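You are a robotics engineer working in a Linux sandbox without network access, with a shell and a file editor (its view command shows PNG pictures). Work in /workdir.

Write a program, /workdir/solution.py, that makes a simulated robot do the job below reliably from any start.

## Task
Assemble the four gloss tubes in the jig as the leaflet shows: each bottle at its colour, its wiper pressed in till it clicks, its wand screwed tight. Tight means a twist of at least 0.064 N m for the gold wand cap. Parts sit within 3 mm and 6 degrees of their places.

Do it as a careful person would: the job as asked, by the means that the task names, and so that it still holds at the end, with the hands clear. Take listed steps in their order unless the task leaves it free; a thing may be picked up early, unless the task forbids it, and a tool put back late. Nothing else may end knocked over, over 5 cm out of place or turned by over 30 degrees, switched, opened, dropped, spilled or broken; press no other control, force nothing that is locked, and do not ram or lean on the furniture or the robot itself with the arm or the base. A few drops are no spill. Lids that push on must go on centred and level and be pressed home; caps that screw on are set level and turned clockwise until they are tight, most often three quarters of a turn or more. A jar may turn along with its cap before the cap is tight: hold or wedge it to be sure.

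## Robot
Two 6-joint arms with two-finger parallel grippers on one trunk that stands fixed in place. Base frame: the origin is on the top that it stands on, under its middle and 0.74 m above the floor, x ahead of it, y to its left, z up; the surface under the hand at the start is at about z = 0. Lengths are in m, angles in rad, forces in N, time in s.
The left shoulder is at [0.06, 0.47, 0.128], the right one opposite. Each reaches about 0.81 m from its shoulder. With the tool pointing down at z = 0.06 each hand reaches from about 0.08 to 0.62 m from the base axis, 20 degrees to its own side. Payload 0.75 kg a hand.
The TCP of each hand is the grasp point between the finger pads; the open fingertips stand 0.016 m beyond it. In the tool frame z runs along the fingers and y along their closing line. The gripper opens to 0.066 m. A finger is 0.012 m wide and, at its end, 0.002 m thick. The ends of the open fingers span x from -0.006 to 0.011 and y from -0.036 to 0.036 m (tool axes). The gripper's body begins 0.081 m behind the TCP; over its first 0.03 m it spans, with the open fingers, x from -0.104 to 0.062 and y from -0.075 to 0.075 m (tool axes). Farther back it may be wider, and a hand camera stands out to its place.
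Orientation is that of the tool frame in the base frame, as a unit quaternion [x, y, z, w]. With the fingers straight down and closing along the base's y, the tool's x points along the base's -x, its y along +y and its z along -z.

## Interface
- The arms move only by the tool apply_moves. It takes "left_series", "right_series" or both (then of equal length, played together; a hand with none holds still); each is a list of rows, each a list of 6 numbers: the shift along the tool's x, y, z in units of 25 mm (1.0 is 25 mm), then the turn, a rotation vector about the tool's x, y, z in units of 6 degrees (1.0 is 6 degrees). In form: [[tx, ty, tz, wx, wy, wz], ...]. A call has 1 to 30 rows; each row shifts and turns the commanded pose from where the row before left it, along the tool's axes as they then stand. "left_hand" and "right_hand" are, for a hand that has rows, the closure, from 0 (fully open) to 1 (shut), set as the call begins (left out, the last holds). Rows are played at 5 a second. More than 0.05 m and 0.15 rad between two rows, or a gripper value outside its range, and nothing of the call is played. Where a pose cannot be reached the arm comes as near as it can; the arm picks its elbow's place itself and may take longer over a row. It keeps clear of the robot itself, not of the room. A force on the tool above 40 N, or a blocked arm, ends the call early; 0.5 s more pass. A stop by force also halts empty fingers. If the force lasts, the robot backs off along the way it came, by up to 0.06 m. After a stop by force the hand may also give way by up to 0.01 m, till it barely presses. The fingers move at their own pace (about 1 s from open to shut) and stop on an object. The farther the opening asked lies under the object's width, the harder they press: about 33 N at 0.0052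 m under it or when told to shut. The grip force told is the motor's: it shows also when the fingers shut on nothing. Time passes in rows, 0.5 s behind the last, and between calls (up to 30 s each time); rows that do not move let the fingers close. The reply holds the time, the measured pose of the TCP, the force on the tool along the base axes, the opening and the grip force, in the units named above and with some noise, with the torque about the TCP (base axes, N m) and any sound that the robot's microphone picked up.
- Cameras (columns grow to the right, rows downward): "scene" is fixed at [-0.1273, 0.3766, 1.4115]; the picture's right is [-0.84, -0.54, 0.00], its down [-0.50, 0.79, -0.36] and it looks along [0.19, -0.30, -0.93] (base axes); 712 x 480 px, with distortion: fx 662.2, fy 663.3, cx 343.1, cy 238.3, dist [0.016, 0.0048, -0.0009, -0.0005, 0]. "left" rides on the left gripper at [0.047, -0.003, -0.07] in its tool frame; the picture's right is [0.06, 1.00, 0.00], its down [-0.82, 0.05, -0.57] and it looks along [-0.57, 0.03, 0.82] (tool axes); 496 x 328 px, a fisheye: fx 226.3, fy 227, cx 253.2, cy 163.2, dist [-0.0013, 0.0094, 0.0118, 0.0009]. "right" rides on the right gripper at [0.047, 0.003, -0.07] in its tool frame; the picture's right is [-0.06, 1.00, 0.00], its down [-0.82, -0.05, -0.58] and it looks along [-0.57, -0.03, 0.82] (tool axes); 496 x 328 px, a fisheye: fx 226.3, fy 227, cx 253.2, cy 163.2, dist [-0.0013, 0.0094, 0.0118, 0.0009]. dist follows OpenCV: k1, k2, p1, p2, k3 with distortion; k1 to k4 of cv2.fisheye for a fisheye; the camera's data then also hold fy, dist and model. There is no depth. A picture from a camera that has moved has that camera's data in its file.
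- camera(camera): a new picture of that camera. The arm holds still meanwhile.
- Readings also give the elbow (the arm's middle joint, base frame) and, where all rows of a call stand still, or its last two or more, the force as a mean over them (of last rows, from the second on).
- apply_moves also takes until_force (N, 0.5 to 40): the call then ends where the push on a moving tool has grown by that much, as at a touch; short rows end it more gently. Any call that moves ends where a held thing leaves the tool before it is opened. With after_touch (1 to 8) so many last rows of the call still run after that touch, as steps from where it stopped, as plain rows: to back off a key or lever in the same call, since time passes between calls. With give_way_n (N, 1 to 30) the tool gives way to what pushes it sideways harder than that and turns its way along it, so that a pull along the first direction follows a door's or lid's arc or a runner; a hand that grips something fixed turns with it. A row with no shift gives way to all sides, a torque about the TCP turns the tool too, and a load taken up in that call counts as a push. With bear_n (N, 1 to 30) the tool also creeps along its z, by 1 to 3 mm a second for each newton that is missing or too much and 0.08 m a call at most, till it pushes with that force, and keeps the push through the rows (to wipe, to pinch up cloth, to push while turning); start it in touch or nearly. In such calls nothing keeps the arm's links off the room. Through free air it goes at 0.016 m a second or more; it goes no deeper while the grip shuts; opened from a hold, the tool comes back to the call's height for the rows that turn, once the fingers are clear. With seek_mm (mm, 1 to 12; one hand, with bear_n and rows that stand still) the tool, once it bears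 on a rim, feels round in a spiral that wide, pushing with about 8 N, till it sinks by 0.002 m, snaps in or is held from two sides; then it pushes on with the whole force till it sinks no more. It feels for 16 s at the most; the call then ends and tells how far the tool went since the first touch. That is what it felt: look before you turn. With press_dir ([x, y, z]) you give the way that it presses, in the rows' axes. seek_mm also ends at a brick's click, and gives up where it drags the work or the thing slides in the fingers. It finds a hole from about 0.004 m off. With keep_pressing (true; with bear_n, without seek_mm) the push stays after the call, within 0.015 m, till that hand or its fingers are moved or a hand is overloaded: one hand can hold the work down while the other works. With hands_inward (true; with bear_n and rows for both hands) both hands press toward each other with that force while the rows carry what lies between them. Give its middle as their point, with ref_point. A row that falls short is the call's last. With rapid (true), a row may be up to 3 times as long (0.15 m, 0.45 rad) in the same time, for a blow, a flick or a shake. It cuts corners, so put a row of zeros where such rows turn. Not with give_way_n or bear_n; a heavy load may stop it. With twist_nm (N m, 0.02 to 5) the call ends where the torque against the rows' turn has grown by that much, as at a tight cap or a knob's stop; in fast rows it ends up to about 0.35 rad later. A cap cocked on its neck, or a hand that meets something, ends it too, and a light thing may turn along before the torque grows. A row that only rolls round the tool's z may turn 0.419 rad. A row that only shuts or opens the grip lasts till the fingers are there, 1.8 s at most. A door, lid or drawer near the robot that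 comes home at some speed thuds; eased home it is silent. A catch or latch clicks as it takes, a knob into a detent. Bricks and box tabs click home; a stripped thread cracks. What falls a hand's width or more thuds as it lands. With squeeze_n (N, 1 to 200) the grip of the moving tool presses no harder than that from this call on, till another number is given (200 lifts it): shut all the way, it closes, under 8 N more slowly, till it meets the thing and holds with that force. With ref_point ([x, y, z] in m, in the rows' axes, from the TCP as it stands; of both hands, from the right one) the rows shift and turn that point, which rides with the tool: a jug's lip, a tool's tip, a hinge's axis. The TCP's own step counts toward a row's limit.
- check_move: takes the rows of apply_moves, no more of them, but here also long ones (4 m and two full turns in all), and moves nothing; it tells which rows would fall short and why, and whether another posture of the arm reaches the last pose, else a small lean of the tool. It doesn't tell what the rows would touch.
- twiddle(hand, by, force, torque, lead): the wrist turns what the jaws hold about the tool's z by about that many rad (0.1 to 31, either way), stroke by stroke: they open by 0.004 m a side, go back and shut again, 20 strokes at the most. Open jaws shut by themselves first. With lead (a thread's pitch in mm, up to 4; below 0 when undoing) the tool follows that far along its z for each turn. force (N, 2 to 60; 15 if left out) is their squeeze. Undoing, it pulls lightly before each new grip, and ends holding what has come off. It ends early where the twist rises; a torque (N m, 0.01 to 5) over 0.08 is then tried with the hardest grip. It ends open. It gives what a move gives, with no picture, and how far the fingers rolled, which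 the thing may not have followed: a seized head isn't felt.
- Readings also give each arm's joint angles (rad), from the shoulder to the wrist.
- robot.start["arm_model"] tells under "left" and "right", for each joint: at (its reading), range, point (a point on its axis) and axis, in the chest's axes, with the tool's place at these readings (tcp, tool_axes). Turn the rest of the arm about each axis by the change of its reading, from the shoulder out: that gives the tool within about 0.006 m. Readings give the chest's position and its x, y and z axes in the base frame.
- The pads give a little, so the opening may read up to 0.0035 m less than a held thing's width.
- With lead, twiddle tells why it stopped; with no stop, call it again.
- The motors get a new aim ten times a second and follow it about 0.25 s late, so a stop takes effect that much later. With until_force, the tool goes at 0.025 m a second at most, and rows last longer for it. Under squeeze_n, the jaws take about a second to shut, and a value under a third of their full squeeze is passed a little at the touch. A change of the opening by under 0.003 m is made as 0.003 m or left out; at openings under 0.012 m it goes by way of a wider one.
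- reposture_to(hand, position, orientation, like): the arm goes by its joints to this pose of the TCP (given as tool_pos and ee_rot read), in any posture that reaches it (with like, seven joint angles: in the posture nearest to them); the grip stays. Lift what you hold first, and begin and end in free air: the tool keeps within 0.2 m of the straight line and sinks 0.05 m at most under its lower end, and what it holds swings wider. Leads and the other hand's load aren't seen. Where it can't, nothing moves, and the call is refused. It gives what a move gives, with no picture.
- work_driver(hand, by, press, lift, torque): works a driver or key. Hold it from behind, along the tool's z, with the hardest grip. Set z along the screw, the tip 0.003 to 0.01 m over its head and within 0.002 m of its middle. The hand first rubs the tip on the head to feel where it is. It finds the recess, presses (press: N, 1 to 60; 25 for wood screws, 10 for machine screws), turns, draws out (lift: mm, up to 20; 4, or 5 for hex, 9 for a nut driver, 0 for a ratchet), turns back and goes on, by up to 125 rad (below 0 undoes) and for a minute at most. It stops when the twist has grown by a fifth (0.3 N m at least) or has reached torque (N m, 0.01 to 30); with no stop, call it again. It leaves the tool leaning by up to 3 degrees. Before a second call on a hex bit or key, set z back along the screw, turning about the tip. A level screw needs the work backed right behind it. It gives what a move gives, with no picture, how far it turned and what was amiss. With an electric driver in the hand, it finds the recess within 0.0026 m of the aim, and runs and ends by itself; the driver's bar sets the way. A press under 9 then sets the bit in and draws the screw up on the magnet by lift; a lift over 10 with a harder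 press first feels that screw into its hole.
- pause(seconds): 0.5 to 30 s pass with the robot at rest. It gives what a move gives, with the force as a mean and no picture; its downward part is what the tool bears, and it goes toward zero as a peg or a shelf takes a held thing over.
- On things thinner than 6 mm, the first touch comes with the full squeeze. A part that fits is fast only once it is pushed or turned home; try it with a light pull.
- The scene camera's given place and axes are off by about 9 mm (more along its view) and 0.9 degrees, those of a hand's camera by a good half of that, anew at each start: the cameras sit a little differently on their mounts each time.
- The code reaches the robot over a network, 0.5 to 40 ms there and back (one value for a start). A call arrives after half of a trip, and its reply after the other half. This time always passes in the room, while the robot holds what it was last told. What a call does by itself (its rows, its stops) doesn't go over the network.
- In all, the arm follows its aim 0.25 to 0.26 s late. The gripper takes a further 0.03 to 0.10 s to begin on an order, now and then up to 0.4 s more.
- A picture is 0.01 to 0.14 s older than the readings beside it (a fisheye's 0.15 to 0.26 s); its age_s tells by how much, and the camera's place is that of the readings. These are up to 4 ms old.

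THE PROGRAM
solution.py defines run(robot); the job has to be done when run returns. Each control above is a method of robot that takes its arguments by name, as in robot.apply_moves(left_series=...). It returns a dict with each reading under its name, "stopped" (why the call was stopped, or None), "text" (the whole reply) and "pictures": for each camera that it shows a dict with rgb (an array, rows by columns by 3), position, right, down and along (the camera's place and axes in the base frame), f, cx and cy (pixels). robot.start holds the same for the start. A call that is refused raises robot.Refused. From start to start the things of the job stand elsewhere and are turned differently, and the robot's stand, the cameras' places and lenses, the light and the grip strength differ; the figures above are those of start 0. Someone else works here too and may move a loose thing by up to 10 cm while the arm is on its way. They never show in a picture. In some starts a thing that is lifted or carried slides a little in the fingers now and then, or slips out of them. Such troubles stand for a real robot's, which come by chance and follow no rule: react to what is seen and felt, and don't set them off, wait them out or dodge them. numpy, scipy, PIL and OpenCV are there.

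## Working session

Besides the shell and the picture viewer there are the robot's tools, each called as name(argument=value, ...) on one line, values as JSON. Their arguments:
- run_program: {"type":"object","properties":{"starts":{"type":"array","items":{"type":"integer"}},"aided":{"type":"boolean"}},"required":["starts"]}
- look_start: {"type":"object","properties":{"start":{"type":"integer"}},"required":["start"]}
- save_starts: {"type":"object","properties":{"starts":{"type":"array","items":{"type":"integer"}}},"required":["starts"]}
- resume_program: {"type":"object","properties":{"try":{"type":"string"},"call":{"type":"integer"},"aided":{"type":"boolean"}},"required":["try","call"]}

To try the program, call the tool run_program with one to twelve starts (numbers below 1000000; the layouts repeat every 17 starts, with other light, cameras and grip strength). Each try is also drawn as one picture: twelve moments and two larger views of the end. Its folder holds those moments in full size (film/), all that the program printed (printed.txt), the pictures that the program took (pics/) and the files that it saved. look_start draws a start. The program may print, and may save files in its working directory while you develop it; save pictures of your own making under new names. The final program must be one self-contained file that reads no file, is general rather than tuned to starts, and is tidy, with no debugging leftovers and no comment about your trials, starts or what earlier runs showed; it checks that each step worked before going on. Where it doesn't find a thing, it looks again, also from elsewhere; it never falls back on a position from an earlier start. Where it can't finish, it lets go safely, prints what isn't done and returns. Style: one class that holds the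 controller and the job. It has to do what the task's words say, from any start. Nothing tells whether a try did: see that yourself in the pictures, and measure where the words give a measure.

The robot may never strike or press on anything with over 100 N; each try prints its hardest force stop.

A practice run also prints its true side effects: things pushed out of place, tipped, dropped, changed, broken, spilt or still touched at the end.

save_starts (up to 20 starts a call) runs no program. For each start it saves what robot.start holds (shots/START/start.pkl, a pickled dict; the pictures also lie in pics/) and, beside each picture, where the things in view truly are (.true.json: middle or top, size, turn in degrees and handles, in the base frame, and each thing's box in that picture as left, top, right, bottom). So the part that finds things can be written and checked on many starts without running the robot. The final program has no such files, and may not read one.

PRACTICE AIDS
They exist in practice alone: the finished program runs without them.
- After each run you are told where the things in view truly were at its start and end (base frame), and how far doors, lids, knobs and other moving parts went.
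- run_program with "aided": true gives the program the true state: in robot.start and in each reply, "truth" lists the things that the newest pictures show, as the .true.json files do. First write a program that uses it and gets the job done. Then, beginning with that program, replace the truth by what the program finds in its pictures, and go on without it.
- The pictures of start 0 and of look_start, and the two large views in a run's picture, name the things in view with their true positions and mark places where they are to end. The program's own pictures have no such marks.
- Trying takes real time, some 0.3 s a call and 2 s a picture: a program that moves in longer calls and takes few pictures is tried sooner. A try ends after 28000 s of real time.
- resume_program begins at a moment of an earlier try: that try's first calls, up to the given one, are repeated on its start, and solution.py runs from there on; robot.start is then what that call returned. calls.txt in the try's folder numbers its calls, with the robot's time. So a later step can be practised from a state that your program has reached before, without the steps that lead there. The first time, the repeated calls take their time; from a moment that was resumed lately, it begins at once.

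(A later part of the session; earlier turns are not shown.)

```bash
cd /workdir && cat src/00_head.py src/10_geom.py src/20_world.py
```

```text
"""Assembles four lip-gloss tubes in a jig: bottles, then wipers, then wands.

Lengths are in metres and angles in radians. A pose is a 4 x 4 matrix in the base frame.
A part's z axis points the way that is up in the finished tube.
"""
import collections
import contextlib
import itertools
import re
from types import SimpleNamespace as Record

import cv2
import numpy as np
from numpy.linalg import inv, norm
from scipy.optimize import least_squares
from scipy.spatial.transform import Rotation

MM = 0.001
DEG = np.pi / 180
MM_DEG = np.array([MM] * 3 + [DEG] * 3)  # units of a shift and a turn
UP = np.array([0.0, 0.0, 1.0])
X, Y, Z = 0, 1, 2


# ---------------------------------------------------------------- geometry (all of it takes batches)

def unit(v):
    return v / (norm(v, axis=-1, keepdims=True) + 1e-12)


def turn(axis, angle):
    """Rotation about a coordinate axis."""
    angle = np.asarray(angle, float)
    i, j = (axis + 1) % 3, (axis + 2) % 3
    R = np.zeros(angle.shape + (3, 3))
    R[..., axis, axis] = 1
    R[..., i, i] = R[..., j, j] = np.cos(angle)
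    R[..., j, i], R[..., i, j] = np.sin(angle), -np.sin(angle)
    return R


def rot(vector):
    return Rotation.from_rotvec(vector).as_matrix()


def rotvec(R):
    return Rotation.from_matrix(R).as_rotvec()


def pose(position=(0, 0, 0), R=np.eye(3)):
    position = np.asarray(position, float)
    T = np.zeros(np.broadcast_shapes(position.shape[:-1], R.shape[:-2]) + (4, 4))
    T[..., :3, :3], T[..., :3, 3], T[..., 3, 3] = R, position, 1
    return T


def place(T, points):
    """Points given in the frame T, in the frame that T is given in."""
    return np.asarray(points, float) @ np.swapaxes(T[..., :3, :3], -1, -2) + T[..., None, :3, 3]


def spot(T, point):
    return place(T, [point])[..., 0, :]


def raised(T, height):
    return pose(T[..., :3, 3] + np.multiply.outer(height, UP), T[..., :3, :3])


def levelled(T):
    """A pose as it would be flat on the mat."""
    return pose(T[:3, 3] * [1, 1, 0], turn(Z, np.arctan2(T[1, 0], T[0, 0])))


def between(A, B, step=10 * MM):
    """Poses on the straight way from A (left out) to B."""
    shift, twist = B[:3, 3] - A[:3, 3], rotvec(A[:3, :3].T @ B[:3, :3])
    count = int(max(norm(shift) / step, norm(twist) / 0.1)) + 1
    share = np.arange(1, count + 1)[:, None] / count
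    return pose(A[:3, 3] + share * shift, A[:3, :3] @ rot(share * twist))


def grid(*axes):
    return np.array(list(itertools.product(*axes)), float)


def yaws(step, end=360, begin=0):
    return pose(R=turn(Z, np.arange(begin, end, step) * DEG))


def root(matrix):
    values, vectors = np.linalg.eigh(matrix)
    return (vectors * np.sqrt(np.maximum(values, 0))).T


# ---------------------------------------------------------------- the arms

SIDE = {"left": 1, "right": -1}
OTHER = {"left": "right", "right": "left"}
SHOULDER = {hand: np.array([0.06, 0.47 * side, 0.128]) for hand, side in SIDE.items()}
UPPER_ARM, FOREARM, HAND, ELBOW_BEND = np.hypot(0.3, 0.06), 0.3, 0.2, np.arctan2(0.06, 0.3)
FLANGE_TO_TOOL = turn(Y, np.pi / 2)
TOOL_DOWN = turn(Y, np.pi)
JOINT_LOW = np.array([-2.8, -1.6, 0.5, -2.85, 0.35, -2.97])  # off the stops and the singular postures
JOINT_HIGH = np.array([2.8, 1.1, 2.85, 2.85, 2.08, 2.97])
FULL_OPENING = 66 * MM
PAD = np.array([3.5, 0, 16]) * MM  # the middle of the fingertips' ends, in the tool frame
CAMERA_MOUNT = {"left": pose([0.0475, -0.0029, -0.0703], rot([-0.48971, -0.46059, 1.45974])),
                "right": pose([0.0475, 0.0029, -0.0703], rot([-0.46884, -0.4975, 1.57463]))}
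# A finger's cross sections in mm: z, the range of x, the range of y beyond half the opening.
FINGER = np.array([[16, -1.5, 8.4, 0, 2], [9, -4, 10, 0.7, 5], [0, -7.5, 11.5, 1.6, 8.6], [-12, -12, 14, 2.8, 13.7],
                   [-26, -17, 19, 4.2, 19.5], [-42, -23, 24, 5.8, 26], [-62, -25, 25, 3, 32]])
# The rest of the hand as balls in mm: x, y, z, radius.
HAND_BALLS = np.array([[0, y, -90, 27] for y in (-52, -26, 0, 26, 52)]
                      + [[50, 0, -78, 17], [35, 0, -102, 24], [-45, 0, -110, 26], [0, 0, -128, 42],
                         [0, 0, -165, 40], [0, 0, -200, 40], [-80, 0, -102, 32]]) * MM


def skeleton(hand, q):
    """Tool pose, elbow and wrist at the joint angles q."""
    side, q = -SIDE[hand], np.asarray(q, float)
    waist = turn(Z, side * q[..., 0])
    forearm = waist @ turn(Y, q[..., 1] + q[..., 2] - np.pi / 2)
    elbow = SHOULDER[hand] + UPPER_ARM * (waist @ turn(Y, q[..., 1] + ELBOW_BEND - np.pi / 2))[..., 0]
    wrist = elbow + FOREARM * forearm[..., 0]
    R = forearm @ turn(X, side * q[..., 3]) @ turn(Y, q[..., 4]) @ turn(X, side * q[..., 5]) @ FLANGE_TO_TOOL
    return pose(wrist + HAND * R[..., 2], R), elbow, wrist


def forward(hand, q):
    return skeleton(hand, q)[0]


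def inverse(hand, T):
    """Joint angles for a tool pose; out of reach they show a straight elbow."""
    side = -SIDE[hand]
    x, y, z = np.moveaxis(T[..., :3, 3] - HAND * T[..., :3, 2] - SHOULDER[hand], -1, 0)
    cosine = (x * x + y * y + z * z - UPPER_ARM ** 2 - FOREARM ** 2) / (2 * UPPER_ARM * FOREARM)
    bend, waist = np.arccos(np.clip(cosine, -1, 1)), np.arctan2(y, x)
    shoulder = (np.pi / 2 - ELBOW_BEND - np.arctan2(z, np.hypot(x, y))
                - np.arctan2(FOREARM * np.sin(bend), UPPER_ARM + FOREARM * np.cos(bend)))
    elbow = bend + ELBOW_BEND
    forearm = turn(Z, waist) @ turn(Y, shoulder + elbow - np.pi / 2)
    W = np.swapaxes(forearm, -1, -2) @ T[..., :3, :3] @ FLANGE_TO_TOOL.T
    return np.stack([side * waist, shoulder, elbow, side * np.arctan2(W[..., 1, 0], -W[..., 2, 0]),
                     np.arccos(np.clip(W[..., 0, 0], -1, 1)), side * np.arctan2(W[..., 0, 1], W[..., 0, 2])], -1)


def joint_room(q):
    return np.minimum(q - JOINT_LOW, JOINT_HIGH - q).min(-1)


def finger_corners(opening):
    """The corners of both fingers' cross sections in the tool frame, by finger and section."""
    one = np.array([grid(s[1:3], s[3:5], s[:1]) for s in FINGER]) * MM + [0, opening / 2, 0]
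    return np.array([one * [1, -1, 1], one])


def finger_points(opening):
    """Points all over both fingers."""
    corners = finger_corners(opening)
    rings = np.concatenate([corners, (corners[:, :, :2] + corners[:, :, 2:]) / 2], 2)
    return np.concatenate([rings, (rings[:, 1:] + rings[:, :-1]) / 2], 1).reshape(-1, 3)


def arm_balls(hand, q, balls):
    """Centres and radii of balls that cover the hand and the arm, after those given in the tool frame."""
    T, elbow, wrist = skeleton(hand, q)
    balls = np.vstack([balls, HAND_BALLS])
    links = [elbow + share * (wrist - elbow) for share in np.linspace(0, 0.85, 7)]
    links += [elbow + share * (SHOULDER[hand] - elbow) for share in (0.15, 0.3, 0.45)]
    centres = np.concatenate([place(T, balls[:, :3]), np.stack(links, -2)], -2)
    return centres, np.r_[balls[:, 3], np.full(len(links), 35 * MM)]


def self_clearance(hand, q):
    """Room between the forearm and the block that stands out from the back of the hand."""
    T, elbow, wrist = skeleton(hand, q)
    block, along = spot(T, HAND_BALLS[-1, :3]) - wrist, unit(elbow - wrist)
    nearest = along * np.maximum(np.sum(block * along, -1, keepdims=True), 0)
    return norm(block - nearest, axis=-1) - 55 * MM


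def shoulder_load(hand, q):
    """Rough gravity torque on the shoulder, which its friction grows with."""
    T, elbow, wrist = skeleton(hand, q)
    reach = norm((np.array([wrist, spot(T, [0, 0, -0.1])]) - SHOULDER[hand])[:, :2], axis=1)
    return 2.3 * np.sin(q[1] + ELBOW_BEND) + reach @ [4.6, 7.1]



PARKED = {hand: inverse(hand, pose([0.27, 0.36 * side, 0.24], turn(Z, -0.5 * side) @ TOOL_DOWN)) for hand, side in SIDE.items()}


# ---------------------------------------------------------------- the things (sizes in mm)

def solid(lower, upper, cue=None, spacing=2.0):
    """A convex piece between two rings of corners, whose outline shows in pictures as a step in one cue."""
    lower, upper = corners = np.array([lower, upper], float) * MM
    low, high = corners.min((0, 1)), corners.max((0, 1))
    after, top = np.roll(lower, -1, 0), np.tile(UP, (len(lower), 1))
    sides = unit(np.cross(after - lower, upper - lower))
    edges = []
    for rows in ((lower, after, sides, -top), (upper, np.roll(upper, -1, 0), sides, top),
                 (lower, upper, sides, np.roll(sides, 1, 0))):
        for a, b, one, two in zip(*rows):
            count = round(norm(b - a) / MM / spacing + 0.3) if cue else 0
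            edges += [(a + (b - a) * (i + 0.5) / count, unit(b - a), one, two) for i in range(count)]
    normals = np.vstack([sides, -top[0], top[0]])
    return Record(cue=cue, edges=np.reshape(edges, (-1, 4, 3)), normals=normals, round=len(lower) > 4,
                  levels=np.sum(normals * np.vstack([lower, lower[0], upper[0]]), 1),
                  middle=(low + high) / 2, half=(high - low) / 2)


def oblong(x, y, z):
    return [(x[0], y[0], z), (x[1], y[0], z), (x[1], y[1], z), (x[0], y[1], z)]


def block(x, y, z, cue=None, **options):
    return solid(oblong(x, y, z[0]), oblong(x, y, z[1]), cue, **options)


def drum(radius, z, cue=None, lower_radius=None):
    ring = 1.004 * turn(Z, np.arange(24) * 15 * DEG)[:, :, 0]
    return solid(ring * (lower_radius or radius) + z[0] * UP, ring * radius + z[1] * UP, cue)


def moved(pieces, shift):
    return [Record(cue=piece.cue, edges=piece.edges + np.outer([1, 0, 0, 0], shift), normals=piece.normals, round=piece.round,
                   levels=piece.levels + piece.normals @ shift, middle=piece.middle + shift, half=piece.half)
            for piece in pieces]


def distance(points, pieces, T):
    """How far points are from a thing."""
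    local, gaps = (points - T[:3, 3]) @ T[:3, :3], []
    for piece in pieces:
        if piece.round:
            x, y, z = np.moveaxis(local - piece.middle, -1, 0)
            outside = np.stack([np.hypot(x, y), np.abs(z)], -1) - piece.half[1:]
        else:
            outside = local @ piece.normals.T - piece.levels
        gaps.append(norm(np.maximum(outside, 0), axis=-1) + np.minimum(outside.max(-1), 0))
    return np.min(gaps, 0)


def balls_around(pieces, T):
    """Balls (centre, radius) that cover a slender thing."""
    balls = np.array([[*(piece.middle + share * piece.half * UP), norm(piece.half[:1 if piece.round else 2])]
                      for piece in pieces for share in (-1, 0, 1)])
    return np.c_[place(T, balls[:, :3]), balls[:, 3]]


COLOURS = ("purple", "orange", "red", "pink")
POCKET_Y = dict(zip(COLOURS, (-87, -29, 29, 87)))
POCKETS = {colour: np.array([8, y, 10]) * MM for colour, y in POCKET_Y.items()}  # their floors, in the jig's frame
TENT = oblong((-94, 96), (-210, 210), 0), oblong((42, 48), (-210, 210), 265)
SHAPES = {
    "jig": [block((-33, 33), (-120, 120), (0, 34)),
            block((-33, 33), (-120, 120), (33.9, 34), "bright", spacing=5)]
    + [block((-28.2, -13.5), (y - 16.5, y + 16.5), (33.9, 34), colour, spacing=7) for colour, y in POCKET_Y.items()],
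    "rack": [block((-57.5, 57.5), (-105, 105), (0, 8), "solid", spacing=10),
             block((27.5, 57.5), (-105, 105), (0, 68), "solid", spacing=10),
             block((27.5, 57.5), (-105, 105), (67.9, 68), "bright", spacing=10)],
    "board": [block((-60, 60), (-60, 60), (0, 16), "solid", spacing=8),
              block((-60, 60), (-60, 60), (15.9, 16), "bright", spacing=8)],
    "leaflet": [solid(*TENT, "solid", spacing=16)],
    "wiper": [drum(6, (0, 11.3), "solid"), drum(7.9, (11.3, 12.5), "bright"), drum(5.25, (12.4, 12.5), "dark"),
              drum(3, (0, 0.1), "dark")],
    "wand": [drum(11, (0, 31), "gold"), drum(2.75, (-50, 0), "bright"), drum(2.75, (-56, -50), "bright", 1)],
    **{colour: [block((-11.8, 11.8), (-11.8, 11.8), (0, 62), colour, spacing=3), drum(7.9, (62, 73), colour),
                drum(6.15, (72.9, 73), "dark")] for colour in COLOURS}}
# What a search goes by: of the leaflet only the front edge stands out against the mat.
TEMPLATES = {**SHAPES, "leaflet": [solid(*TENT), block((-94, -30), (-213, 213), (0, 0.1), "solid", spacing=16)]}
NAMES = {**{kind: kind for kind in SHAPES}, **{colour: colour + " bottle" for colour in COLOURS}}
FURNITURE = ("jig", "rack", "board", "leaflet")
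LEVELS = {"rack": (8, 68), "board": (6, 16), "jig": (34,)}  # the heights at which things may rest on them
FIXTURES = [block((-250, 45), (-45, 45), (0, 800))]  # the mast and the arms' feet
FIXTURES += [block(x, (y - half, y + half), (0, top)) for y in (-470, 470)
             for x, half, top in (((-45, 150), 100, 25), ((-5, 125), 65, 110))]
UNSEEN = [block((-300, 800), (-700, 700), (0, 105)), block((400, 800), (-250, 350), (0, 200)),
          block((440, 800), (-250, 350), (0, 270))]  # where things may be before they have been seen
AREA = np.array([[-0.1, -0.58], [0.66, 0.58]])  # the corners of the part of the mat that the arms work over


def resting(kind):
    """The ways in which a thing can rest at height 0 with its main piece over the origin, each in all its turns."""
    def stance(tilt, height, turns):
        R = turn(Y, tilt * DEG)
        return turns @ pose(height * MM * UP - R @ SHAPES[kind][0].middle * [1, 1, 0], R)

    if kind == "wiper":
        return [stance(0, 0, yaws(360)), stance(80, 5.9, yaws(20)), stance(180, 12.5, yaws(360))]
    if kind == "wand":
        return [stance(90, 11, yaws(6)), stance(0, 0, yaws(360))]
    if kind in COLOURS:
        return [stance(0, 0, yaws(15, 90)), stance(90, 12, yaws(10))]
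    return [stance(0, 0, {"board": yaws(4, 90), "leaflet": yaws(3, 60, -60)}.get(kind, yaws(4)))]


def middle(kind, T):
    return spot(T, SHAPES[kind][0].middle)


def look_alikes(kind, T):
    """A pose and those that can be mistaken for it: a wiper on its side looks much the same whichever way it points."""
    if kind != "wiper" or abs(T[2, 2]) > 0.7:
        return T[None]
    return pose(middle(kind, T)) @ yaws(30) @ pose(-middle(kind, T)) @ T


def supported(kind, T, stance):
    """A measured pose, put back to the height and the tilt of the stance that it was found in."""
    heading = rotvec(T[:3, :3] @ stance[:3, :3].T)[2]
    return pose(middle(kind, T) * [1, 1, 0], turn(Z, heading)) @ pose(-middle(kind, stance) * [1, 1, 0]) @ stance


def rests_on(centre, level, furniture):
    """Whether a thing with its middle here can rest at a level: borne by the mat or by furniture, and not buried in it."""
    def gap(height):
        return min((distance(np.r_[centre[:2], height], *thing) for thing in furniture), default=np.inf)

    return gap(centre[2]) > 2 * MM and (gap(level - 2 * MM) < MM if level else gap(4 * MM) > -3 * MM)


def pad_pieces(opening):
    """The parts of the fingers whose outline the hand's camera sees."""
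    def ring(side, z, x_low, x_high, *y):
        return oblong((x_low, x_high), sorted(side * (np.array(y) + opening / 2 / MM)), z)

    sections = (((-12, -11.75, 13.95, 2.8, 13.7), (16, -1.5, 8.4, 0, 2)), ((-40, -22, 0, 5.6, 14), (-12, -11.75, 5, 2.8, 9)))
    return [solid(ring(side, *lower), ring(side, *upper), "dark") for lower, upper in sections for side in (1, -1)]


# ---------------------------------------------------------------- how the parts are handled

EMPTY, BOTTLE_IN, WIPER_IN, WIPER_HOME, WAND_IN, TIGHT = range(6)  # the stages of a tube
TO_DO = ("its bottle is not in the jig", "it has no wiper", "its wiper has not clicked home", "it has no wand",
         "its wand is not screwed tight")
WIPER_TOP, CAP_TOP, PITCH = 12.5 * MM, 31 * MM, 3 * MM


def parts_of(colour, stage):
    """The parts of a tube at a stage, with their heights over the pocket's floor."""
    parts = [(colour, 0), ("wiper", (63 if stage == WIPER_IN else 62) * MM), ("wand", (69 if stage == WAND_IN else 63) * MM)]
    return parts[:(0, 1, 2, 2, 3, 3)[stage]]


def assembled(parts):
    return [piece for kind, height in parts for piece in moved(SHAPES[kind], height * UP)]


def holds(leans, heights, depth, width, openings, cost=0.0):
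    """Ways to take a part: the fingers lean against its axis, which they meet at a height and reach past by a depth."""
    return [Record(tool=pose(height * MM * UP, turn(Y, lean * DEG) @ TOOL_DOWN) @ pose(depth * MM * UP - PAD), cost=cost,
                   point=PAD - depth * MM * UP, width=width * MM, opening=opening * MM)
            for lean in leans for height in heights for opening in openings]


# For each kind: its holds, the step of its symmetry, its squeeze, its lowest point, how far the fingers must rise to be
# clear of it, and its heights over its seat: where it enters, where it is felt on the way down, where it may be let go.
HANDLING = {
    "wiper": Record(holds=holds((0, 15, 30), [11.9], 5, 16, (32, 25)) + holds((50, 62), [11.9], 4, 16, (32, 25), 0.3)
                    + holds((125, 140), [5.5], 2, 12, (30,), 1),
                    step=15, squeeze=15, foot=0, clear=15 * MM, entry=10 * MM, way_in=np.array([5, 1]) * MM, home=6.5 * MM),
    "wand": Record(holds=holds((0, 61, 70, 84), [16], 6, 22, (38, 29)) + holds((61, 78), (9, 23), 6, 22, (36, 29), 0.5)
                   + holds((100, 118), [16], 6, 22, (36, 29), 1) + holds((90, 112), [-10], 4, 5.5, [13], 2)
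                   + holds((66, 90, 114), (-21, -34), 4, 5.5, [13], 2.5),
                   step=15, squeeze=200, foot=-56 * MM, clear=28 * MM, entry=62 * MM,
                   way_in=np.array([56, 50, 36, 20, 8, -1]) * MM, home=10 * MM),
    **dict.fromkeys(COLOURS, Record(
        holds=holds((0, -14), [55], 7, 24, (44, 34)) + holds([28], [55], 7, 24, (44, 34), 0.2)
        + holds((45, 60, 80), [51], 7, 24, (44, 34), 0.4),
        step=90, squeeze=200, foot=0, clear=35 * MM, entry=24 * MM, way_in=np.array([18, 12, 4, -3]) * MM, home=8 * MM))}
```

```bash
cd /workdir && cat src/30_vision.py
```

```text
# ---------------------------------------------------------------- pictures

MAT_COLOUR = np.array([0.62, 1.0, 0.82])
# How things look once the mat has its colour: the logs of red and of blue over green, then the spread along and
# across the way from grey to there.
TINTS = {"mat": (-0.48, -0.2, 0.14, 0.06), "plain": (0.0, -0.03, 0.08, 0.06), "purple": (0.6, 0.85, 0.35, 0.14),
         "orange": (0.62, -0.75, 0.4, 0.13), "red": (1.35, 0.1, 0.35, 0.14), "pink": (0.5, 0.2, 0.14, 0.08),
         "gold": (0.22, -1.2, 0.5, 0.16)}
SHADES = np.array([[0.3, 0.59, 0.11], [0.14, -0.12, -0.02], [-0.05, -0.09, 0.14]], "f4").T  # colour edges are less true
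CUES = (*COLOURS, "gold", "solid", "bright", "dark")


def blur(image, sigma):
    return cv2.GaussianBlur(image, (0, 0), sigma)


def sample(image, pixels):
    """An image's values at pixels in any arrangement; nothing outside it."""
    flat = pixels.reshape(-1, 2).astype("f4")
    rows = np.resize(flat, (len(flat) // 512 + 1, 512, 2))
    values = cv2.remap(image, rows, None, cv2.INTER_LINEAR, borderMode=cv2.BORDER_CONSTANT)
    return values.reshape(-1, *image.shape[2:])[:len(flat)].reshape(pixels.shape[:-1] + image.shape[2:])


def mat_colour(pictures):
    """The colour of the green mat as a camera shows it."""
    rgb = np.vstack([blur(picture["rgb"], 1.5)[::4, ::4].reshape(-1, 3) for picture in pictures]) + 1.0
    green = rgb[(rgb[:, 1] > 1.15 * rgb[:, 0]) & (rgb[:, 1] > rgb[:, 2]) & (rgb[:, 1] > 60)]
    return np.median(green / green[:, 1:2], 0)


def cue_images(rgb):
    """For each cue, how much of it every pixel has."""
    logs = np.log(blur(rgb, 0.8) + 6)
    tint = logs[..., ::2] - logs[..., 1:2]
    odds = {}
    for name, (red, blue, along, across) in TINTS.items():
        way, off = unit(np.array([red, blue], "f4")), tint - np.array([red, blue], "f4")
        odds[name] = (1 + ((off @ way / along) ** 2 + (off[..., ::-1] @ (way * [1, -1]) / across) ** 2) / 6) ** -4
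    total = sum(odds.values()) + 0.01
    light = blur(rgb, 0.6).mean(2)
    lit = np.clip(light / 15 - 1.5, 0, 1)
    cues = {name: (odd / total * lit).astype("f4") for name, odd in odds.items()}
    level = 1.5 * np.log(light + 20)
    cues.update(solid=1 - cues["mat"], bright=level, dark=-level)
    return np.array([cues[name] for name in CUES])


def picture_of(picture, balance):
    """A picture's lens, its shades in linear light, and its cues."""
    rgb = (picture["rgb"] * balance).astype("f4")
    return dict(lens=picture, shades=blur((rgb / 255) ** 2.2 @ SHADES, 0.7), cues=cue_images(rgb))


def project(view, points):
    """Where points show in a fisheye picture."""
    lens, T = view.lens, view.pose.astype(points.dtype)
    x, y, z = np.moveaxis((points - T[:3, 3]) @ T[:3, :3], -1, 0)
    radius = np.sqrt(x * x + y * y) + 1e-9
    angle = np.minimum(np.arctan2(radius, z), 1.5)
    scale = angle * np.polyval(np.array([*lens["dist"][::-1], 1], points.dtype), angle * angle) / radius
    return np.stack([x * scale * lens["f"] + lens["cx"], y * scale * lens["fy"] + lens["cy"]], -1)


def clear_pixels(view, mount, opening):
    """The pixels inside the lens's circle that the fingers don't cover."""
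    clear = np.zeros(view.shades.shape[:2], "u1")
    cv2.circle(clear, (round(view.lens["cx"]), round(view.lens["cy"])), 245, 1, -1)
    clear[:3], clear[-3:], clear[:, :3], clear[:, -3:] = 0, 0, 0, 0
    for finger in project(Record(lens=view.lens, pose=mount), finger_corners(opening)):
        for pair in zip(finger, finger[1:]):
            cv2.fillConvexPoly(clear, cv2.convexHull(np.vstack(pair).round().astype("i4")), 0)
    return cv2.erode(clear, np.ones((3, 3))).astype("f4")


def hidden(points, eye, things):
    """Which points lie behind (or inside) things, each given as its pieces and its pose."""
    covered = np.zeros(len(points), bool)
    for pieces, T in things:
        ends = (np.vstack([points, eye]) - T[:3, 3]) @ T[:3, :3]
        for piece in pieces:
            heights = ends @ piece.normals.T - piece.levels + 0.3 * MM
            if piece.half[2] > 0.3 * MM and heights.min(0).max() < 0:
                here, there = heights[:-1], heights[-1]
                crossing = here / (here - there + 1e-12)
                enter = np.where(here > 0, np.where(there > 0, 2, crossing), 0).max(1)
                covered |= enter < np.where(there > 0, crossing, 1).min(1)
    return covered


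def outline(view, pieces, T, others=()):
    """Points of the pieces' outlines that a view shows: in the thing's frame, in the picture, the outward directions
    there, and their cues."""
    edges = np.vstack([piece.edges for piece in pieces])
    cues = np.concatenate([[CUES.index(piece.cue)] * len(piece.edges) for piece in pieces if piece.cue])
    sight = spot(inv(T), view.pose[:3, 3]) - edges[:, 0]
    rim = np.sum(sight * edges[:, 2], 1) * np.sum(sight * edges[:, 3], 1) < 0
    edges, cues = edges[rim], cues[rim]
    points = place(T, edges[:, 0])
    pixels = project(view, points)
    along, out = (project(view, points + MM * way @ T[:3, :3].T) - pixels for way in (edges[:, 1], edges[:, 2] + edges[:, 3]))
    normals = unit(along)[:, ::-1] * [1, -1]
    normals *= np.sign(np.sum(normals * out, 1, keepdims=True))
    shown = ((sample(view.clear, pixels + 2 * normals) * sample(view.clear, pixels - 2 * normals) > 0.9)
             & ~hidden(points, view.pose[:3, 3], [(pieces, T), *others]))
    return edges[shown, 0], pixels[shown], normals[shown], cues[shown]


def find_edges(view, pixels, normals, cues, reach):
    """Looks along each outward direction for the place where the cue falls. Gives the way there, and how clear it is."""
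    steps = np.arange(-reach - 2, reach + 2.1, 0.5)
    line = pixels[:, None] + steps[:, None] * normals[:, None]
    beside = [line + side * normals[:, None, ::-1] * [1, -1] for side in (-0.7, 0.7)]
    layer = cues[:, None, None] * [0, view.cues.shape[1]]
    cue = sum(sample(view.cues.reshape(-1, view.cues.shape[2]), points + layer) for points in beside) / 2
    shades = sum(sample(view.shades, points) for points in beside) / 2
    clear = sample(view.clear, line)
    fall = (cue[:, 1:-7] - cue[:, 7:-1]) * clear[:, 1:-7] * clear[:, 7:-1]
    slope = norm(shades[:, 3:-5] - shades[:, 5:-3], axis=-1)
    steps = steps[4:-4]
    best = np.argmax(np.clip(fall, 0, 0.6) * np.sqrt(slope) * np.exp(-0.5 * (steps / reach) ** 2), 1)[:, None]
    weights = np.maximum(slope - 0.6 * np.take_along_axis(slope, best, 1), 0) * (np.abs(steps - steps[best]) < 1.6)
    clarity = np.clip(np.take_along_axis(fall, best, 1)[:, 0] / 0.15 - 0.5, 0, 1)
    return weights @ steps / (weights.sum(1) + 1e-9), clarity * (np.abs(steps[best[:, 0]]) < reach)


def nudged(T, frame, step):
    return frame @ pose(step[..., :3], rot(step[..., 3:])) @ inv(frame) @ T


def fit(views, pieces, T, spread, frame=None, reaches=(6, 4, 3, 2, 2), others=(), sway=0.01):
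    """Moves a thing till its outline lies on the pictures' edges.

    It may shift and turn by about `spread`, in the axes of `frame`, and each picture may shift by `sway` pixels.
    The result tells the pose, how well it is known, how many points of the outline show, and what share found an edge.
    """
    frame = pose(T[:3, 3]) if frame is None else frame
    prior = np.diag(np.r_[spread, [sway] * 2 * len(views)] ** -2.0)
    step = np.zeros(len(prior))
    for reach in reaches:
        near = nudged(T, frame, step[:6] + 1e-4 * np.eye(7, 6))
        rows = []
        for view, shift in zip(views, np.eye(len(prior))[6:].reshape(len(views), 2, -1)):
            points, pixels, normals, cues = outline(view, pieces, near[6], others)
            J = normals @ shift
            J[:, :6] = np.sum((project(view, place(near[:6], points)) - pixels) * normals, -1).T / 1e-4
            rows.append((J, *find_edges(view, pixels + shift @ step, normals, cues, reach)))
        J, gaps, clarity = map(np.concatenate, zip(*rows))
        change = np.zeros(len(prior))
        for scale in np.geomspace(reach / 1.5, max(reach / 4, 0.7), 5):
            weights = 0.5 * clarity / (1 + ((gaps - J @ change) / scale) ** 2) ** 2
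            known = J.T @ (J * weights[:, None])
            change = np.linalg.solve(known + prior, J.T @ (weights * gaps) - prior @ step)
        step += change
    found = clarity * (np.abs(gaps - J @ change) < 1.1)
    return Record(pose=nudged(T, frame, step[:6]), known=known[:6, :6], shown=len(gaps), share=found.sum() / (len(gaps) + 5))


def plan_of(views, points, cues):
    """The cues at points of the room, as a mean over the views that counts the near ones most."""
    total = np.zeros((len(cues) + 1,) + points.shape[:-1], "f4")
    for view in views:
        squares = np.sum((points - view.pose[:3, 3].astype("f4")) ** 2, -1)
        near = squares < 0.42 ** 2
        if near.any():
            pixels = project(view, points[near])
            weight = sample(view.clear, pixels) * (0.04 / squares[near]) ** 3
            total[:, near] += [weight * sample(view.cues[CUES.index(cue)], pixels) for cue in cues] + [weight]
    return dict(zip(cues, total[:-1] / np.where(total[-1] > 1e-3, total[-1], np.nan)))


def sweep(views, pieces, stances, centre, extent, cell, count):
    """Slides a thing's outline from above over plans of an area, in each stance. Gives the most telling poses."""
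    cues = sorted({"solid", *(piece.cue for piece in pieces if piece.cue)})
    rim = int(max(np.abs(place(stances, piece.edges[:, 0])[..., :2]).max(initial=0) for piece in pieces) / cell) + 4
    nx, ny = (np.asarray(extent) / cell).astype(int)
    floor = np.moveaxis(np.mgrid[-nx - rim:nx + rim + 1, -ny - rim:ny + rim + 1, 0:1][..., 0], 0, -1) * cell + [*centre[:2], 0]
    plans, best, which = {}, np.zeros((2 * nx + 1, 2 * ny + 1), "f4"), 0

    def shifted(cue, point):
        layer = round(point[2] / (2 * cell))
        if layer not in plans:
            plans[layer] = plan_of(views, (floor + UP * layer * 2 * cell).astype("f4"), cues)
        i, j = np.round(point[:2] / cell).astype(int) + rim
        return plans[layer][cue][i:i + 2 * nx + 1, j:j + 2 * ny + 1]

    for number, T in enumerate(stances):
        marks = []
        for piece in pieces:
            edges = piece.edges @ T[:3, :3].T
            edges = edges[(edges[:, 2, 2] > 0.01) != (edges[:, 3, 2] > 0.01)]
            edges = edges[~hidden(edges[:, 0] + T[:3, 3], T[:3, 3] + 10 * UP, [(pieces, T)])]
            if len(edges) > 7 and np.linalg.eigvalsh(np.cov(edges[:, 0, :2].T))[0] > (1.6 * MM) ** 2:
                edges = edges[np.linspace(0, len(edges) - 1, min(len(edges), 16)).astype(int)]
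                points, outward = edges[:, 0] + T[:3, 3], unit((edges[:, 2] + edges[:, 3]) * [1, 1, 0]) * cell * 0.8
                fall = sum(np.fmin(np.fmax(shifted(piece.cue, point - out) - shifted(piece.cue, point + out), 0), 0.5)
                           for point, out in zip(points, outward)) / len(points)
                inside = 0.7 * points[::2] + 0.3 * np.r_[spot(T, piece.middle)[:2], points[:, 2].mean()]
                fill = sum(np.fmin(shifted(piece.cue if piece.cue in TINTS else "solid", point), 1) for point in inside) / len(inside)
                marks.append(np.sqrt(fall) * fill)
        score = (sum(marks) / len(marks)) ** 2 * (0.5 + 0.5 * np.min(marks, 0) / (np.max(marks, 0) + 1e-6))
        best, which = np.maximum(score, best), np.where(score > best, number, which)
    peaks = np.argwhere((best == cv2.dilate(best, np.ones((7, 7)))) & (best > 0.04))
    peaks = sorted(map(tuple, peaks), key=lambda peak: -best[peak])[:count]
    return [(best[peak], pose(floor[rim:, rim:][peak]) @ stances[which[peak]]) for peak in peaks]


def best_views(views, pieces, T, others, count=5):
    """The views that show a thing best."""
    points = place(T, np.vstack([piece.edges[::7, 0] for piece in pieces]))
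    worth = [np.mean(sample(view.clear, project(view, points)) * ~hidden(points, view.pose[:3, 3], others))
             / norm(view.pose[:3, 3] - T[:3, 3]) ** 2 for view in views]
    return [views[i] for i in np.argsort(worth)[::-1][:count] if worth[i] > 0]


def best_fit(views, pieces, starts, spread, point, **options):
    """The best of the fits from several first guesses, each turning about a point of the thing."""
    return max((fit(views, pieces, T, spread, pose(spot(T, point)), **options) for T in starts), key=lambda found: found.share)


def fit_mount(hand, views):
    """Where a camera sits on its hand, from the open fingers, which stay put while the background changes."""
    rgb = np.percentile([view.lens["rgb"] for view in views], 80, axis=0)
    view = Record(**picture_of({**views[0].lens, "rgb": rgb}, 1), pose=CAMERA_MOUNT[hand], clear=np.ones(rgb.shape[:2], "f4"))
    pieces, spread = pad_pieces(FULL_OPENING), np.array([5 * MM] * 3 + [0.35 * DEG] * 3)
    found = max((fit([view], pieces, pose(shift), spread, view.pose, (12, 8, 5, 3, 2, 2))
                 for shift in grid(*[(-6 * MM, 0, 6 * MM)] * 3)), key=lambda found: found.share)
    return Record(pose=inv(found.pose) @ view.pose, weight=root(found.known + np.diag(spread ** -2)), share=found.share)


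def sight_jig(view, centre, extent):
    """The jig as a single picture shows it to its camera, or None."""
    for _, T in sweep([view], SHAPES["jig"], yaws(5), centre, extent, 6 * MM, 1):
        found = fit([view], SHAPES["jig"], T, [15 * MM] * 3 + [4 * DEG] * 3, reaches=(10, 7, 5, 3, 2, 2))
        if found.share > 0.7 and found.shown > 100:
            doubt = inv(found.known + np.eye(6)) + np.diag([0.3 * MM] * 3 + [0.1 * DEG] * 3) ** 2
            return Record(hand=view.hand, joints=view.joints, camera=view.pose, pose=found.pose, weight=root(inv(doubt)),
                          worth=found.share * found.shown)
    return None


def adjust(sightings, mounts):
    """The joints' offsets, the cameras' mounts and the jig's pose that agree best with all sightings of the jig.

    Also tells for each hand how many of its sightings agree with them.
    """
    def unpack(x):
        arms = {hand: (y[:6], mounts[hand].pose @ pose(y[6:9], rot(y[9:]))) for hand, y in zip(SIDE, x[3:].reshape(2, 12))}
        return arms, pose([x[0], x[1], 0], turn(Z, x[2]))

    def misses(x):
        (arms, jig), rows = unpack(x), []
        for seen in sightings:
            offset, mount = arms[seen.hand]
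            T = seen.camera @ inv(forward(seen.hand, seen.joints + offset) @ mount) @ jig
            rows.append(seen.weight @ np.r_[T[:3, 3] - seen.pose[:3, 3], rotvec(T[:3, :3] @ seen.pose[:3, :3].T)])
        for hand, y in zip(SIDE, x[3:].reshape(2, 12)):
            rows += [y[:6] / [0.02, 0.02, 0.02, 0.06, 0.03, 0.06], mounts[hand].weight @ y[6:]]
        return np.concatenate(rows)

    T = max(sightings, key=lambda seen: seen.worth).pose
    result = least_squares(misses, np.r_[T[:2, 3], np.arctan2(T[1, 0], T[0, 0]), np.zeros(24)], loss="soft_l1", x_scale=0.01)
    agreeing = [seen.hand for seen, miss in zip(sightings, result.fun.reshape(-1, 6)) if norm(miss) < 7]
    return *unpack(result.x), {hand: agreeing.count(hand) for hand in SIDE}
```

```bash
cd /workdir && cat src/50_motion.py
```

```text
# ---------------------------------------------------------------- the job

SURVEY = np.array([(0.36, 0.44), (0.22, 0.47), (0.14, 0.37), (0, 0.36), (0.1, 0.24), (0.3, 0.29), (0.41, 0.21), (0.22, 0.12)])
# The left hand's views of the jig: distance, then slant, bearing and heading in degrees. The right hand's mirror them.
JIG_VIEWS = ((0.27, 0, 0, 0), (0.2, 25, 0, 0), (0.2, 25, 180, 20), (0.23, 30, 90, -90), (0.21, 15, 180, -170),
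             (0.24, 48, 60, -100), (0.24, 48, 125, -50))
LIFT = np.array([2.5, 8, 25, 55, 85]) * MM  # heights over a grasp on the way down to it
TIGHT_TWIST = 0.064  # N m


class Setback(Exception):
    """A step did not work; the job looks again and tries anew."""


class GlossTubeJob:
    def __init__(self, robot):
        self.robot = robot
        self.reading = robot.start
        self.random = np.random.default_rng(0)
        self.arms = {hand: self.new_arm(hand) for hand in SIDE}
        # The furniture and the loose parts; the pose of one that is not `seen` is out of date.
        self.things = [Record(kind=kind, pieces=SHAPES[kind], pose=None, seen=False, doubts=0)
                       for kind in (*FURNITURE, *COLOURS, *["wiper", "wand"] * len(COLOURS))]
        self.jig = self.things[0]
        self.stages = dict.fromkeys(COLOURS, EMPTY)
        self.unseen = UNSEEN
        self.views = []
        self.hints = []  # kinds of things, with spots to look for them
        self.clicks = 0
        self.tries = 0  # how often the present step has failed

    # ------------------------------------------------------------ controller

    def new_arm(self, hand):
        """What is known of an arm: its calibration, its joints' friction, and the pose that it is aimed at."""
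        aim, q = self.read_pose(hand), self.joints(hand)
        if aim[2, 2] < -np.cos(2 * DEG):  # an arm that is aimed straight down sags at its shoulder
            q[1] = np.pi - q[2] - q[4]
            aim = forward(hand, q)
        return Record(offset=np.zeros(6), mount=CAMERA_MOUNT[hand], balance=1, aim=aim, way=np.zeros(6), bias=np.zeros(6),
                      play=np.array([2.5, 9, 5, 2.5, 2.5, 3]) * 1e-3, held=None)

    def read_pose(self, hand):
        return pose(self.reading[hand + "_tool_pos"], Rotation.from_quat(self.reading[hand + "_ee_rot"]).as_matrix())

    def joints(self, hand):
        return inverse(hand, self.read_pose(hand))

    def opening(self, hand):
        return self.reading[hand + "_grip_width"]

    def tool(self, hand):
        """Where the tool truly is."""
        return forward(hand, self.joints(hand) + self.arms[hand].offset)

    def posture(self, hand, T):
        """What the joints read when the tool truly is at T."""
        return inverse(hand, T) - self.arms[hand].offset

    def play(self, hand, aims, **options):
        """Sends aims as rows. Tells whether all of them were played."""
        arm = self.arms[hand]
        for first in range(0, len(aims), 30):
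            chain = np.array([arm.aim, *aims[first:first + 30]])
            steps = inv(chain[:-1]) @ chain[1:]
            rows = np.c_[steps[:, :3, 3] / (25 * MM), rotvec(steps[:, :3, :3]) / (6 * DEG)]
            self.reading = self.robot.apply_moves(**{hand + "_series": rows.tolist()}, **options)
            self.clicks += len(re.findall("heard.*(snap|click)", self.reading["text"]))
            arm.aim = chain[-1]
            if self.reading["stopped"] or "out of reach" in self.reading["text"]:
                arm.aim, arm.way = self.read_pose(hand), np.zeros(6)
                return False
        return True

    def drive(self, hand, commands, **options):
        """Takes the aim through joint commands, in rows as long as they may be."""
        aims, last = [], inverse(hand, self.arms[hand].aim)
        for command in commands:
            for count in itertools.count(1):
                chain = forward(hand, np.linspace(last, command, count + 1))
                steps = inv(chain[:-1]) @ chain[1:]
                if norm(steps[:, :3, 3], axis=1).max() < 0.045 and norm(rotvec(steps[:, :3, :3]), axis=1).max() < 0.147:
                    break
            aims.extend(chain[1:])
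            last = command
        return self.play(hand, aims, **options)

    def lag(self, hand, q):
        """How far a command must lead each joint for the joint to reach q, going its present way."""
        arm = self.arms[hand]
        lead = arm.bias + arm.play * arm.way
        lead[1] += shoulder_load(hand, q) * (0.0014 * arm.way[1] - 0.0012) + 0.002
        return lead

    def follow(self, hand, postures, learn=True, **options):
        """Leads the joints through postures against their friction; free moves teach it more of that friction."""
        arm = self.arms[hand]
        begin = last = self.joints(hand)
        commands = []
        for q in postures:
            moving = np.abs(q - last) > 0.0025
            arm.way = np.where(moving, np.sign(q - last), arm.way)
            last = np.where(moving, q, last)
            commands.append(q + self.lag(hand, q))
        done = self.drive(hand, commands, **options)
        if done and learn:
            miss = np.clip(postures[-1] - self.joints(hand), -0.01, 0.01) * (np.abs(postures[-1] - begin) > 0.005)
            arm.bias += 0.3 * miss
            arm.play = np.maximum(arm.play + 0.1 * miss * arm.way, 0.001)
        return done

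    def glide(self, hand, T, step=15 * MM, **options):
        """Moves the tool straight to T."""
        postures = self.posture(hand, between(self.tool(hand), T, step))
        if joint_room(postures).min() < -0.13:
            raise Setback("a straight move is out of reach")
        return self.follow(hand, postures, **options)

    def miss(self, hand, T, point=PAD):
        """Shift of a point of the tool, and turn, that are still to go to T."""
        now = self.tool(hand)
        return np.r_[spot(T, point) - spot(now, point), rotvec(T[:3, :3] @ now[:3, :3].T)]

    def settle(self, hand, T, point=PAD, slack=(0.7 * MM, 1.2 * MM), tries=4):
        """Brings a point of the tool to its place at T, moving as few joints as will do."""
        arm = self.arms[hand]
        slack = np.array([slack[0], slack[0], slack[1], DEG, DEG, DEG])
        for _ in range(tries):
            error = self.miss(hand, T, point) / slack
            if np.abs(error).max() < 1:
                return
            q, now = self.joints(hand), self.tool(hand)
            near = forward(hand, q + arm.offset + 1e-4 * np.eye(6))
            J = (np.c_[spot(near, point) - spot(now, point), rotvec(near[:, :3, :3] @ now[:3, :3].T)] / slack).T / 1e-4
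            subsets = J * grid(*[(0, 1)] * 6)[1:, None, :]
            across = np.swapaxes(subsets, 1, 2)
            steps = (inv(across @ subsets + 400 * np.eye(6)) @ across) @ error
            doubt = np.where(np.sign(steps) == arm.way, 0.001, 0.002)
            step = steps[np.argmin(np.sum((steps @ J.T - error) ** 2, 1) + np.sum((subsets * doubt[:, None]) ** 2, (1, 2)))]
            turning = (step != 0) & (np.sign(step) != arm.way)
            arm.way = np.where(turning, np.sign(step), arm.way)
            self.drive(hand, [np.where(turning, q + self.lag(hand, q), inverse(hand, arm.aim)) + step])

    def fingers(self, hand, opening, **options):
        """Opens or shuts the fingers on the spot."""
        self.play(hand, [self.arms[hand].aim], **{hand + "_hand": 1 - opening / FULL_OPENING}, **options)

    def roll(self, hand, angle, advance=0.0, **options):
        """Rolls the hand about the fingers' axis, clockwise as it sees it, while it advances along that axis."""
        shares = np.linspace(0, 1, int(abs(angle) / 0.4) + 2)[1:]
        return self.play(hand, self.arms[hand].aim @ pose(np.outer(shares * advance, UP), turn(Z, shares * angle)), **options)

    def rest(self):
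        self.reading = self.robot.pause(seconds=0.5)

    # ------------------------------------------------------------ planning

    def known(self, *left_out):
        """The pieces and poses of the things whose places are known."""
        return [(thing.pieces, thing.pose) for thing in self.things
                if thing.pose is not None and (thing.seen or thing.kind in FURNITURE) and not any(thing is t for t in left_out)]

    def clearance(self, hand, q, opening, ignore=None, floor=0.0, underway=False):
        """How near the arm comes to anything, up to 40 mm, at each of the postures q.

        When it is under way its load counts too, and the other arm where it stands instead of where it parks.
        """
        arm, other = self.arms[hand], OTHER[hand]
        balls = np.pad(np.vstack([finger_points(width) for width in np.atleast_1d(opening)]), ((0, 0), (0, 1)))
        if underway and arm.held:
            balls = np.vstack([balls_around(arm.held.pieces, arm.held.grip), balls])
        centres, radii = arm_balls(hand, q + arm.offset, balls)
        radii[len(balls):] += 5 * MM
        gaps = np.minimum(centres[..., 2] - radii - floor, 40 * MM)
        for pieces, T in self.known(ignore) + [([piece], np.eye(4)) for piece in FIXTURES + self.unseen]:
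            ends = np.array([piece.middle + side * piece.half for piece in pieces for side in (-1, 1)])
            away = centres - spot(T, (ends.min(0) + ends.max(0)) / 2)
            near = np.einsum("...i,...i", away, away) < (norm(np.ptp(ends, axis=0)) / 2 + radii + gaps.min(1, keepdims=True)) ** 2
            if near.any():
                gaps[near] = np.minimum(gaps[near], distance(centres[near], pieces, T) - radii[np.nonzero(near)[1]])
        others, sizes = arm_balls(other, self.joints(other) if underway else PARKED[other], [[0, 0, -0.02, 0.04]])
        apart = norm(centres[:, len(balls) - 1:, None] - others, axis=-1) - radii[len(balls) - 1:, None] - sizes - 25 * MM
        return np.min([gaps.min(1), apart.min((1, 2)), self_clearance(hand, q + arm.offset) + 20 * MM], 0)

    def route(self, hand, goal, opening):
        """Postures by which the arm gets to a goal posture, high over the mat and well clear of everything."""
        begin, held = self.joints(hand), self.arms[hand].held
        options = dict(opening=opening, floor=45 * MM, underway=True)
        ends = np.minimum(self.clearance(hand, np.array([begin, goal]), **options) - 2 * MM, 30 * MM)
        lift = np.array([0, -1, 0.3, 0, 0.3, 0])
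        routes = [[begin, goal]]
        for amount in (0.1, 0.2, 0.35, 0.5):
            routes += [[begin, (begin + goal) / 2 + amount * lift, goal], [begin, begin + amount * lift, goal],
                       [begin, goal + amount * lift, goal], [begin, begin + amount * lift, goal + amount * lift, goal]]
        for spread in np.linspace(0, 0.5, 250):
            amounts, shares = self.random.uniform(0, 0.5, 2), self.random.uniform(0, 1, 6)
            halfway = begin + shares * (goal - begin) + self.random.normal(0, spread, 6) + amounts.mean() * lift
            routes.append([begin, begin + amounts[0] * lift / 2, halfway, goal + amounts[1] * lift / 2, goal])
        for corners, yielding in zip(routes, np.linspace(0, 20 * MM, len(routes))):
            corners = [begin, *(np.clip(q, JOINT_LOW, JOINT_HIGH) for q in corners[1:-1]), goal]
            path = np.vstack([np.linspace(a, b, int(np.abs(b - a).max() / 0.04) + 2) for a, b in zip(corners, corners[1:])])
            if held and held.kind in COLOURS:  # an open bottle stays about upright
                upright = (forward(hand, path) @ held.grip)[:, 2, 2]
                if upright.min() < min(upright[0], upright[-1]) - 0.3:
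                    continue
            gone = np.abs(path[:, None] - [begin, goal]).max(-1)
            needed = np.minimum((ends + 0.06 * np.maximum(gone - 0.03, 0)).min(1), 30 * MM - yielding)
            if np.all(self.clearance(hand, path, **options) >= needed):
                return corners[1:]
        raise Setback("no free way for the %s arm" % hand)

    def travel(self, hand, goal, opening=None):
        """Goes to a posture through free air, easing in; empty fingers may change their opening on the way."""
        options = {} if opening is None else {hand + "_hand": 1 - opening / FULL_OPENING}
        corners = [self.joints(hand)] + self.route(hand, goal, max(self.opening(hand), opening or 0))
        left = np.abs(goal - corners[-2]).max()
        easing = [goal + (corners[-2] - goal) * rest / left for rest in (0.05, 0.012) if left > 1.3 * rest]
        if not self.follow(hand, corners[1:-1] + easing + [goal], **options):
            raise Setback("the %s arm was stopped on its way" % hand)

    def park(self, hand):
        if np.abs(PARKED[hand] - self.joints(hand)).max() > 0.1:
            self.travel(hand, PARKED[hand])

    def viewpoint(self, hand, target, distance, slant=0.0, bearing=0.0, heading=None):
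        """A free posture from which the camera sees a point from about this distance, slant and bearing."""
        outward = np.arctan2(*(np.asarray(target) - SHOULDER[hand])[1::-1])
        headings = outward + np.arange(-120, 121, 30) * DEG if heading is None else heading + np.arange(-30, 31, 15) * DEG
        yaw, lean_x, lean_y, scale = grid(headings, *[np.arange(-45, 46, 15) * DEG] * 2, (1, 0.8, 1.25)).T
        lean = rot(np.c_[lean_x, lean_y, 0 * yaw]) @ rot(slant * np.array([-np.sin(bearing), np.cos(bearing), 0]))
        R = lean @ turn(Z, yaw) @ turn(Y, 12 * DEG) @ TOOL_DOWN  # puts the point above the fingers in the picture
        eyes = target + lean[:, :, 2] * distance * scale[:, None]
        q = self.posture(hand, pose(eyes - R @ self.arms[hand].mount[:3, 3], R))
        cost = (4 * np.hypot(lean_x, lean_y) + 3 * np.abs(np.log(scale)) + 0.4 * np.abs(q - self.joints(hand)).max(1)
                + (0.3 if heading is None else 1.5) * np.abs(yaw - np.mean(headings)))
        order = [i for i in np.argsort(cost) if joint_room(q[i]) > 0][:200]
        if order:
            free = self.clearance(hand, q[order], FULL_OPENING, floor=60 * MM, underway=True) > 20 * MM
            if free.any():
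                return q[order[np.argmax(free)]]
        return None

    def approaches(self, hand, tools, rises, opening, ignore=None, stay=0.1):
        """How awkward it is to come straight down to each of some tool poses; infinite where it can't be done."""
        q = self.posture(hand, raised(tools[:, None], rises))
        room, lean = joint_room(q).min(1), np.arccos(np.clip(-tools[:, 2, 2], -1, 1))
        cost = lean ** 2 + 3 * np.abs(tools[:, 2, 1]) + np.exp(-room / 0.12) + stay * np.abs(q[:, -1] - self.joints(hand)).max(1)
        able = (room > 0) & (lean < 75 * DEG) & (np.ptp(q, axis=1).max(1) < 1)
        cost[~able] = np.inf
        if able.any():
            gaps = self.clearance(hand, q[able].reshape(-1, 6), opening, ignore).reshape(-1, len(rises))
            brush = np.maximum(0.5 - gaps.min(1) / MM, 0)  # where there is no other way, a finger may brush a neighbour
            cost[able] += np.where(brush < 4.5, 2 * brush + 5 * np.exp(-gaps[:, 1:].min(1) / (4 * MM)), np.inf)
            tips = place(tools, finger_corners(np.max(opening))[:, 0].reshape(-1, 3))
            low = np.isfinite(cost) & (tips[..., 2].min(1) < 10 * MM)
            if low.any():  # keep the fingertips off whatever else lies on the mat
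                cost[low] += 2 * np.nan_to_num(plan_of(self.views, tips[low].astype("f4"), ["solid"])["solid"]).mean(1)
        return Record(cost=cost, tools=tools, tops=q[:, -1])

    def choices(self, hand, kind, T, rises, **options):
        """For each hold of a part at T, the approaches to it from all round its axis."""
        way = HANDLING[kind]
        return [self.approaches(hand, T @ yaws(way.step) @ hold.tool, rises, (hold.opening, hold.width), **options)
                for hold in way.holds]

    def best_grasp(self, hand, kind, takes, leaves):
        """The hold and the approach that suit both ends of a move best; after a failure, chance has a say."""
        grasps = []
        for hold, take, leave in zip(HANDLING[kind].holds, takes, leaves):
            cost = take.cost + np.min(leave.cost + 0.1 * np.abs(take.tops[:, None] - leave.tops).max(-1), 1)
            cost += hold.cost + self.random.uniform(0, 0.4 * self.tries, len(cost))
            i = np.argmin(cost)
            grasps.append(Record(cost=cost[i], hand=hand, hold=hold, tool=take.tools[i], top=take.tops[i], leaves=leaves))
        return min(grasps, key=lambda grasp: grasp.cost)

    def free_spots(self, near):
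        """Some spots of bare mat with room around them, the nearest to a point first."""
        spots = grid(np.arange(0.14, 0.43, 0.02), np.arange(-0.38, 0.39, 0.02), [0])
        disc = grid(*[np.arange(-0.048, 0.05, 0.008)] * 2, [0])
        clutter = plan_of(self.views, (spots[:, None] + disc[norm(disc, axis=1) < 0.05]).astype("f4"), ["solid"])["solid"]
        room = np.min([distance(spots, pieces, T) for pieces, T in self.known()], 0)
        room = np.minimum(room, distance(spots, FIXTURES, np.eye(4)) - 0.06)
        cost = norm(spots - near, axis=1) - 2 * np.minimum(room, 0.1) + 4 * np.nan_to_num(clutter, nan=1).mean(1)
        chosen = []
        for i in np.argsort(cost):
            if room[i] > 0.055 and all(norm(spots[i] - other) > 0.08 for other in chosen):
                chosen.append(spots[i])
        return chosen[:8]

    def resting_places(self, kind, near):
        """Poses in which a part can be set down on the mat, to be taken again."""
        stances = resting(kind)
        stances = [*stances[0][::15], *(stances[1][::6] if kind == "wiper" else [])]
        return [pose(free) @ stance for free in self.free_spots(near) for stance in stances]
```

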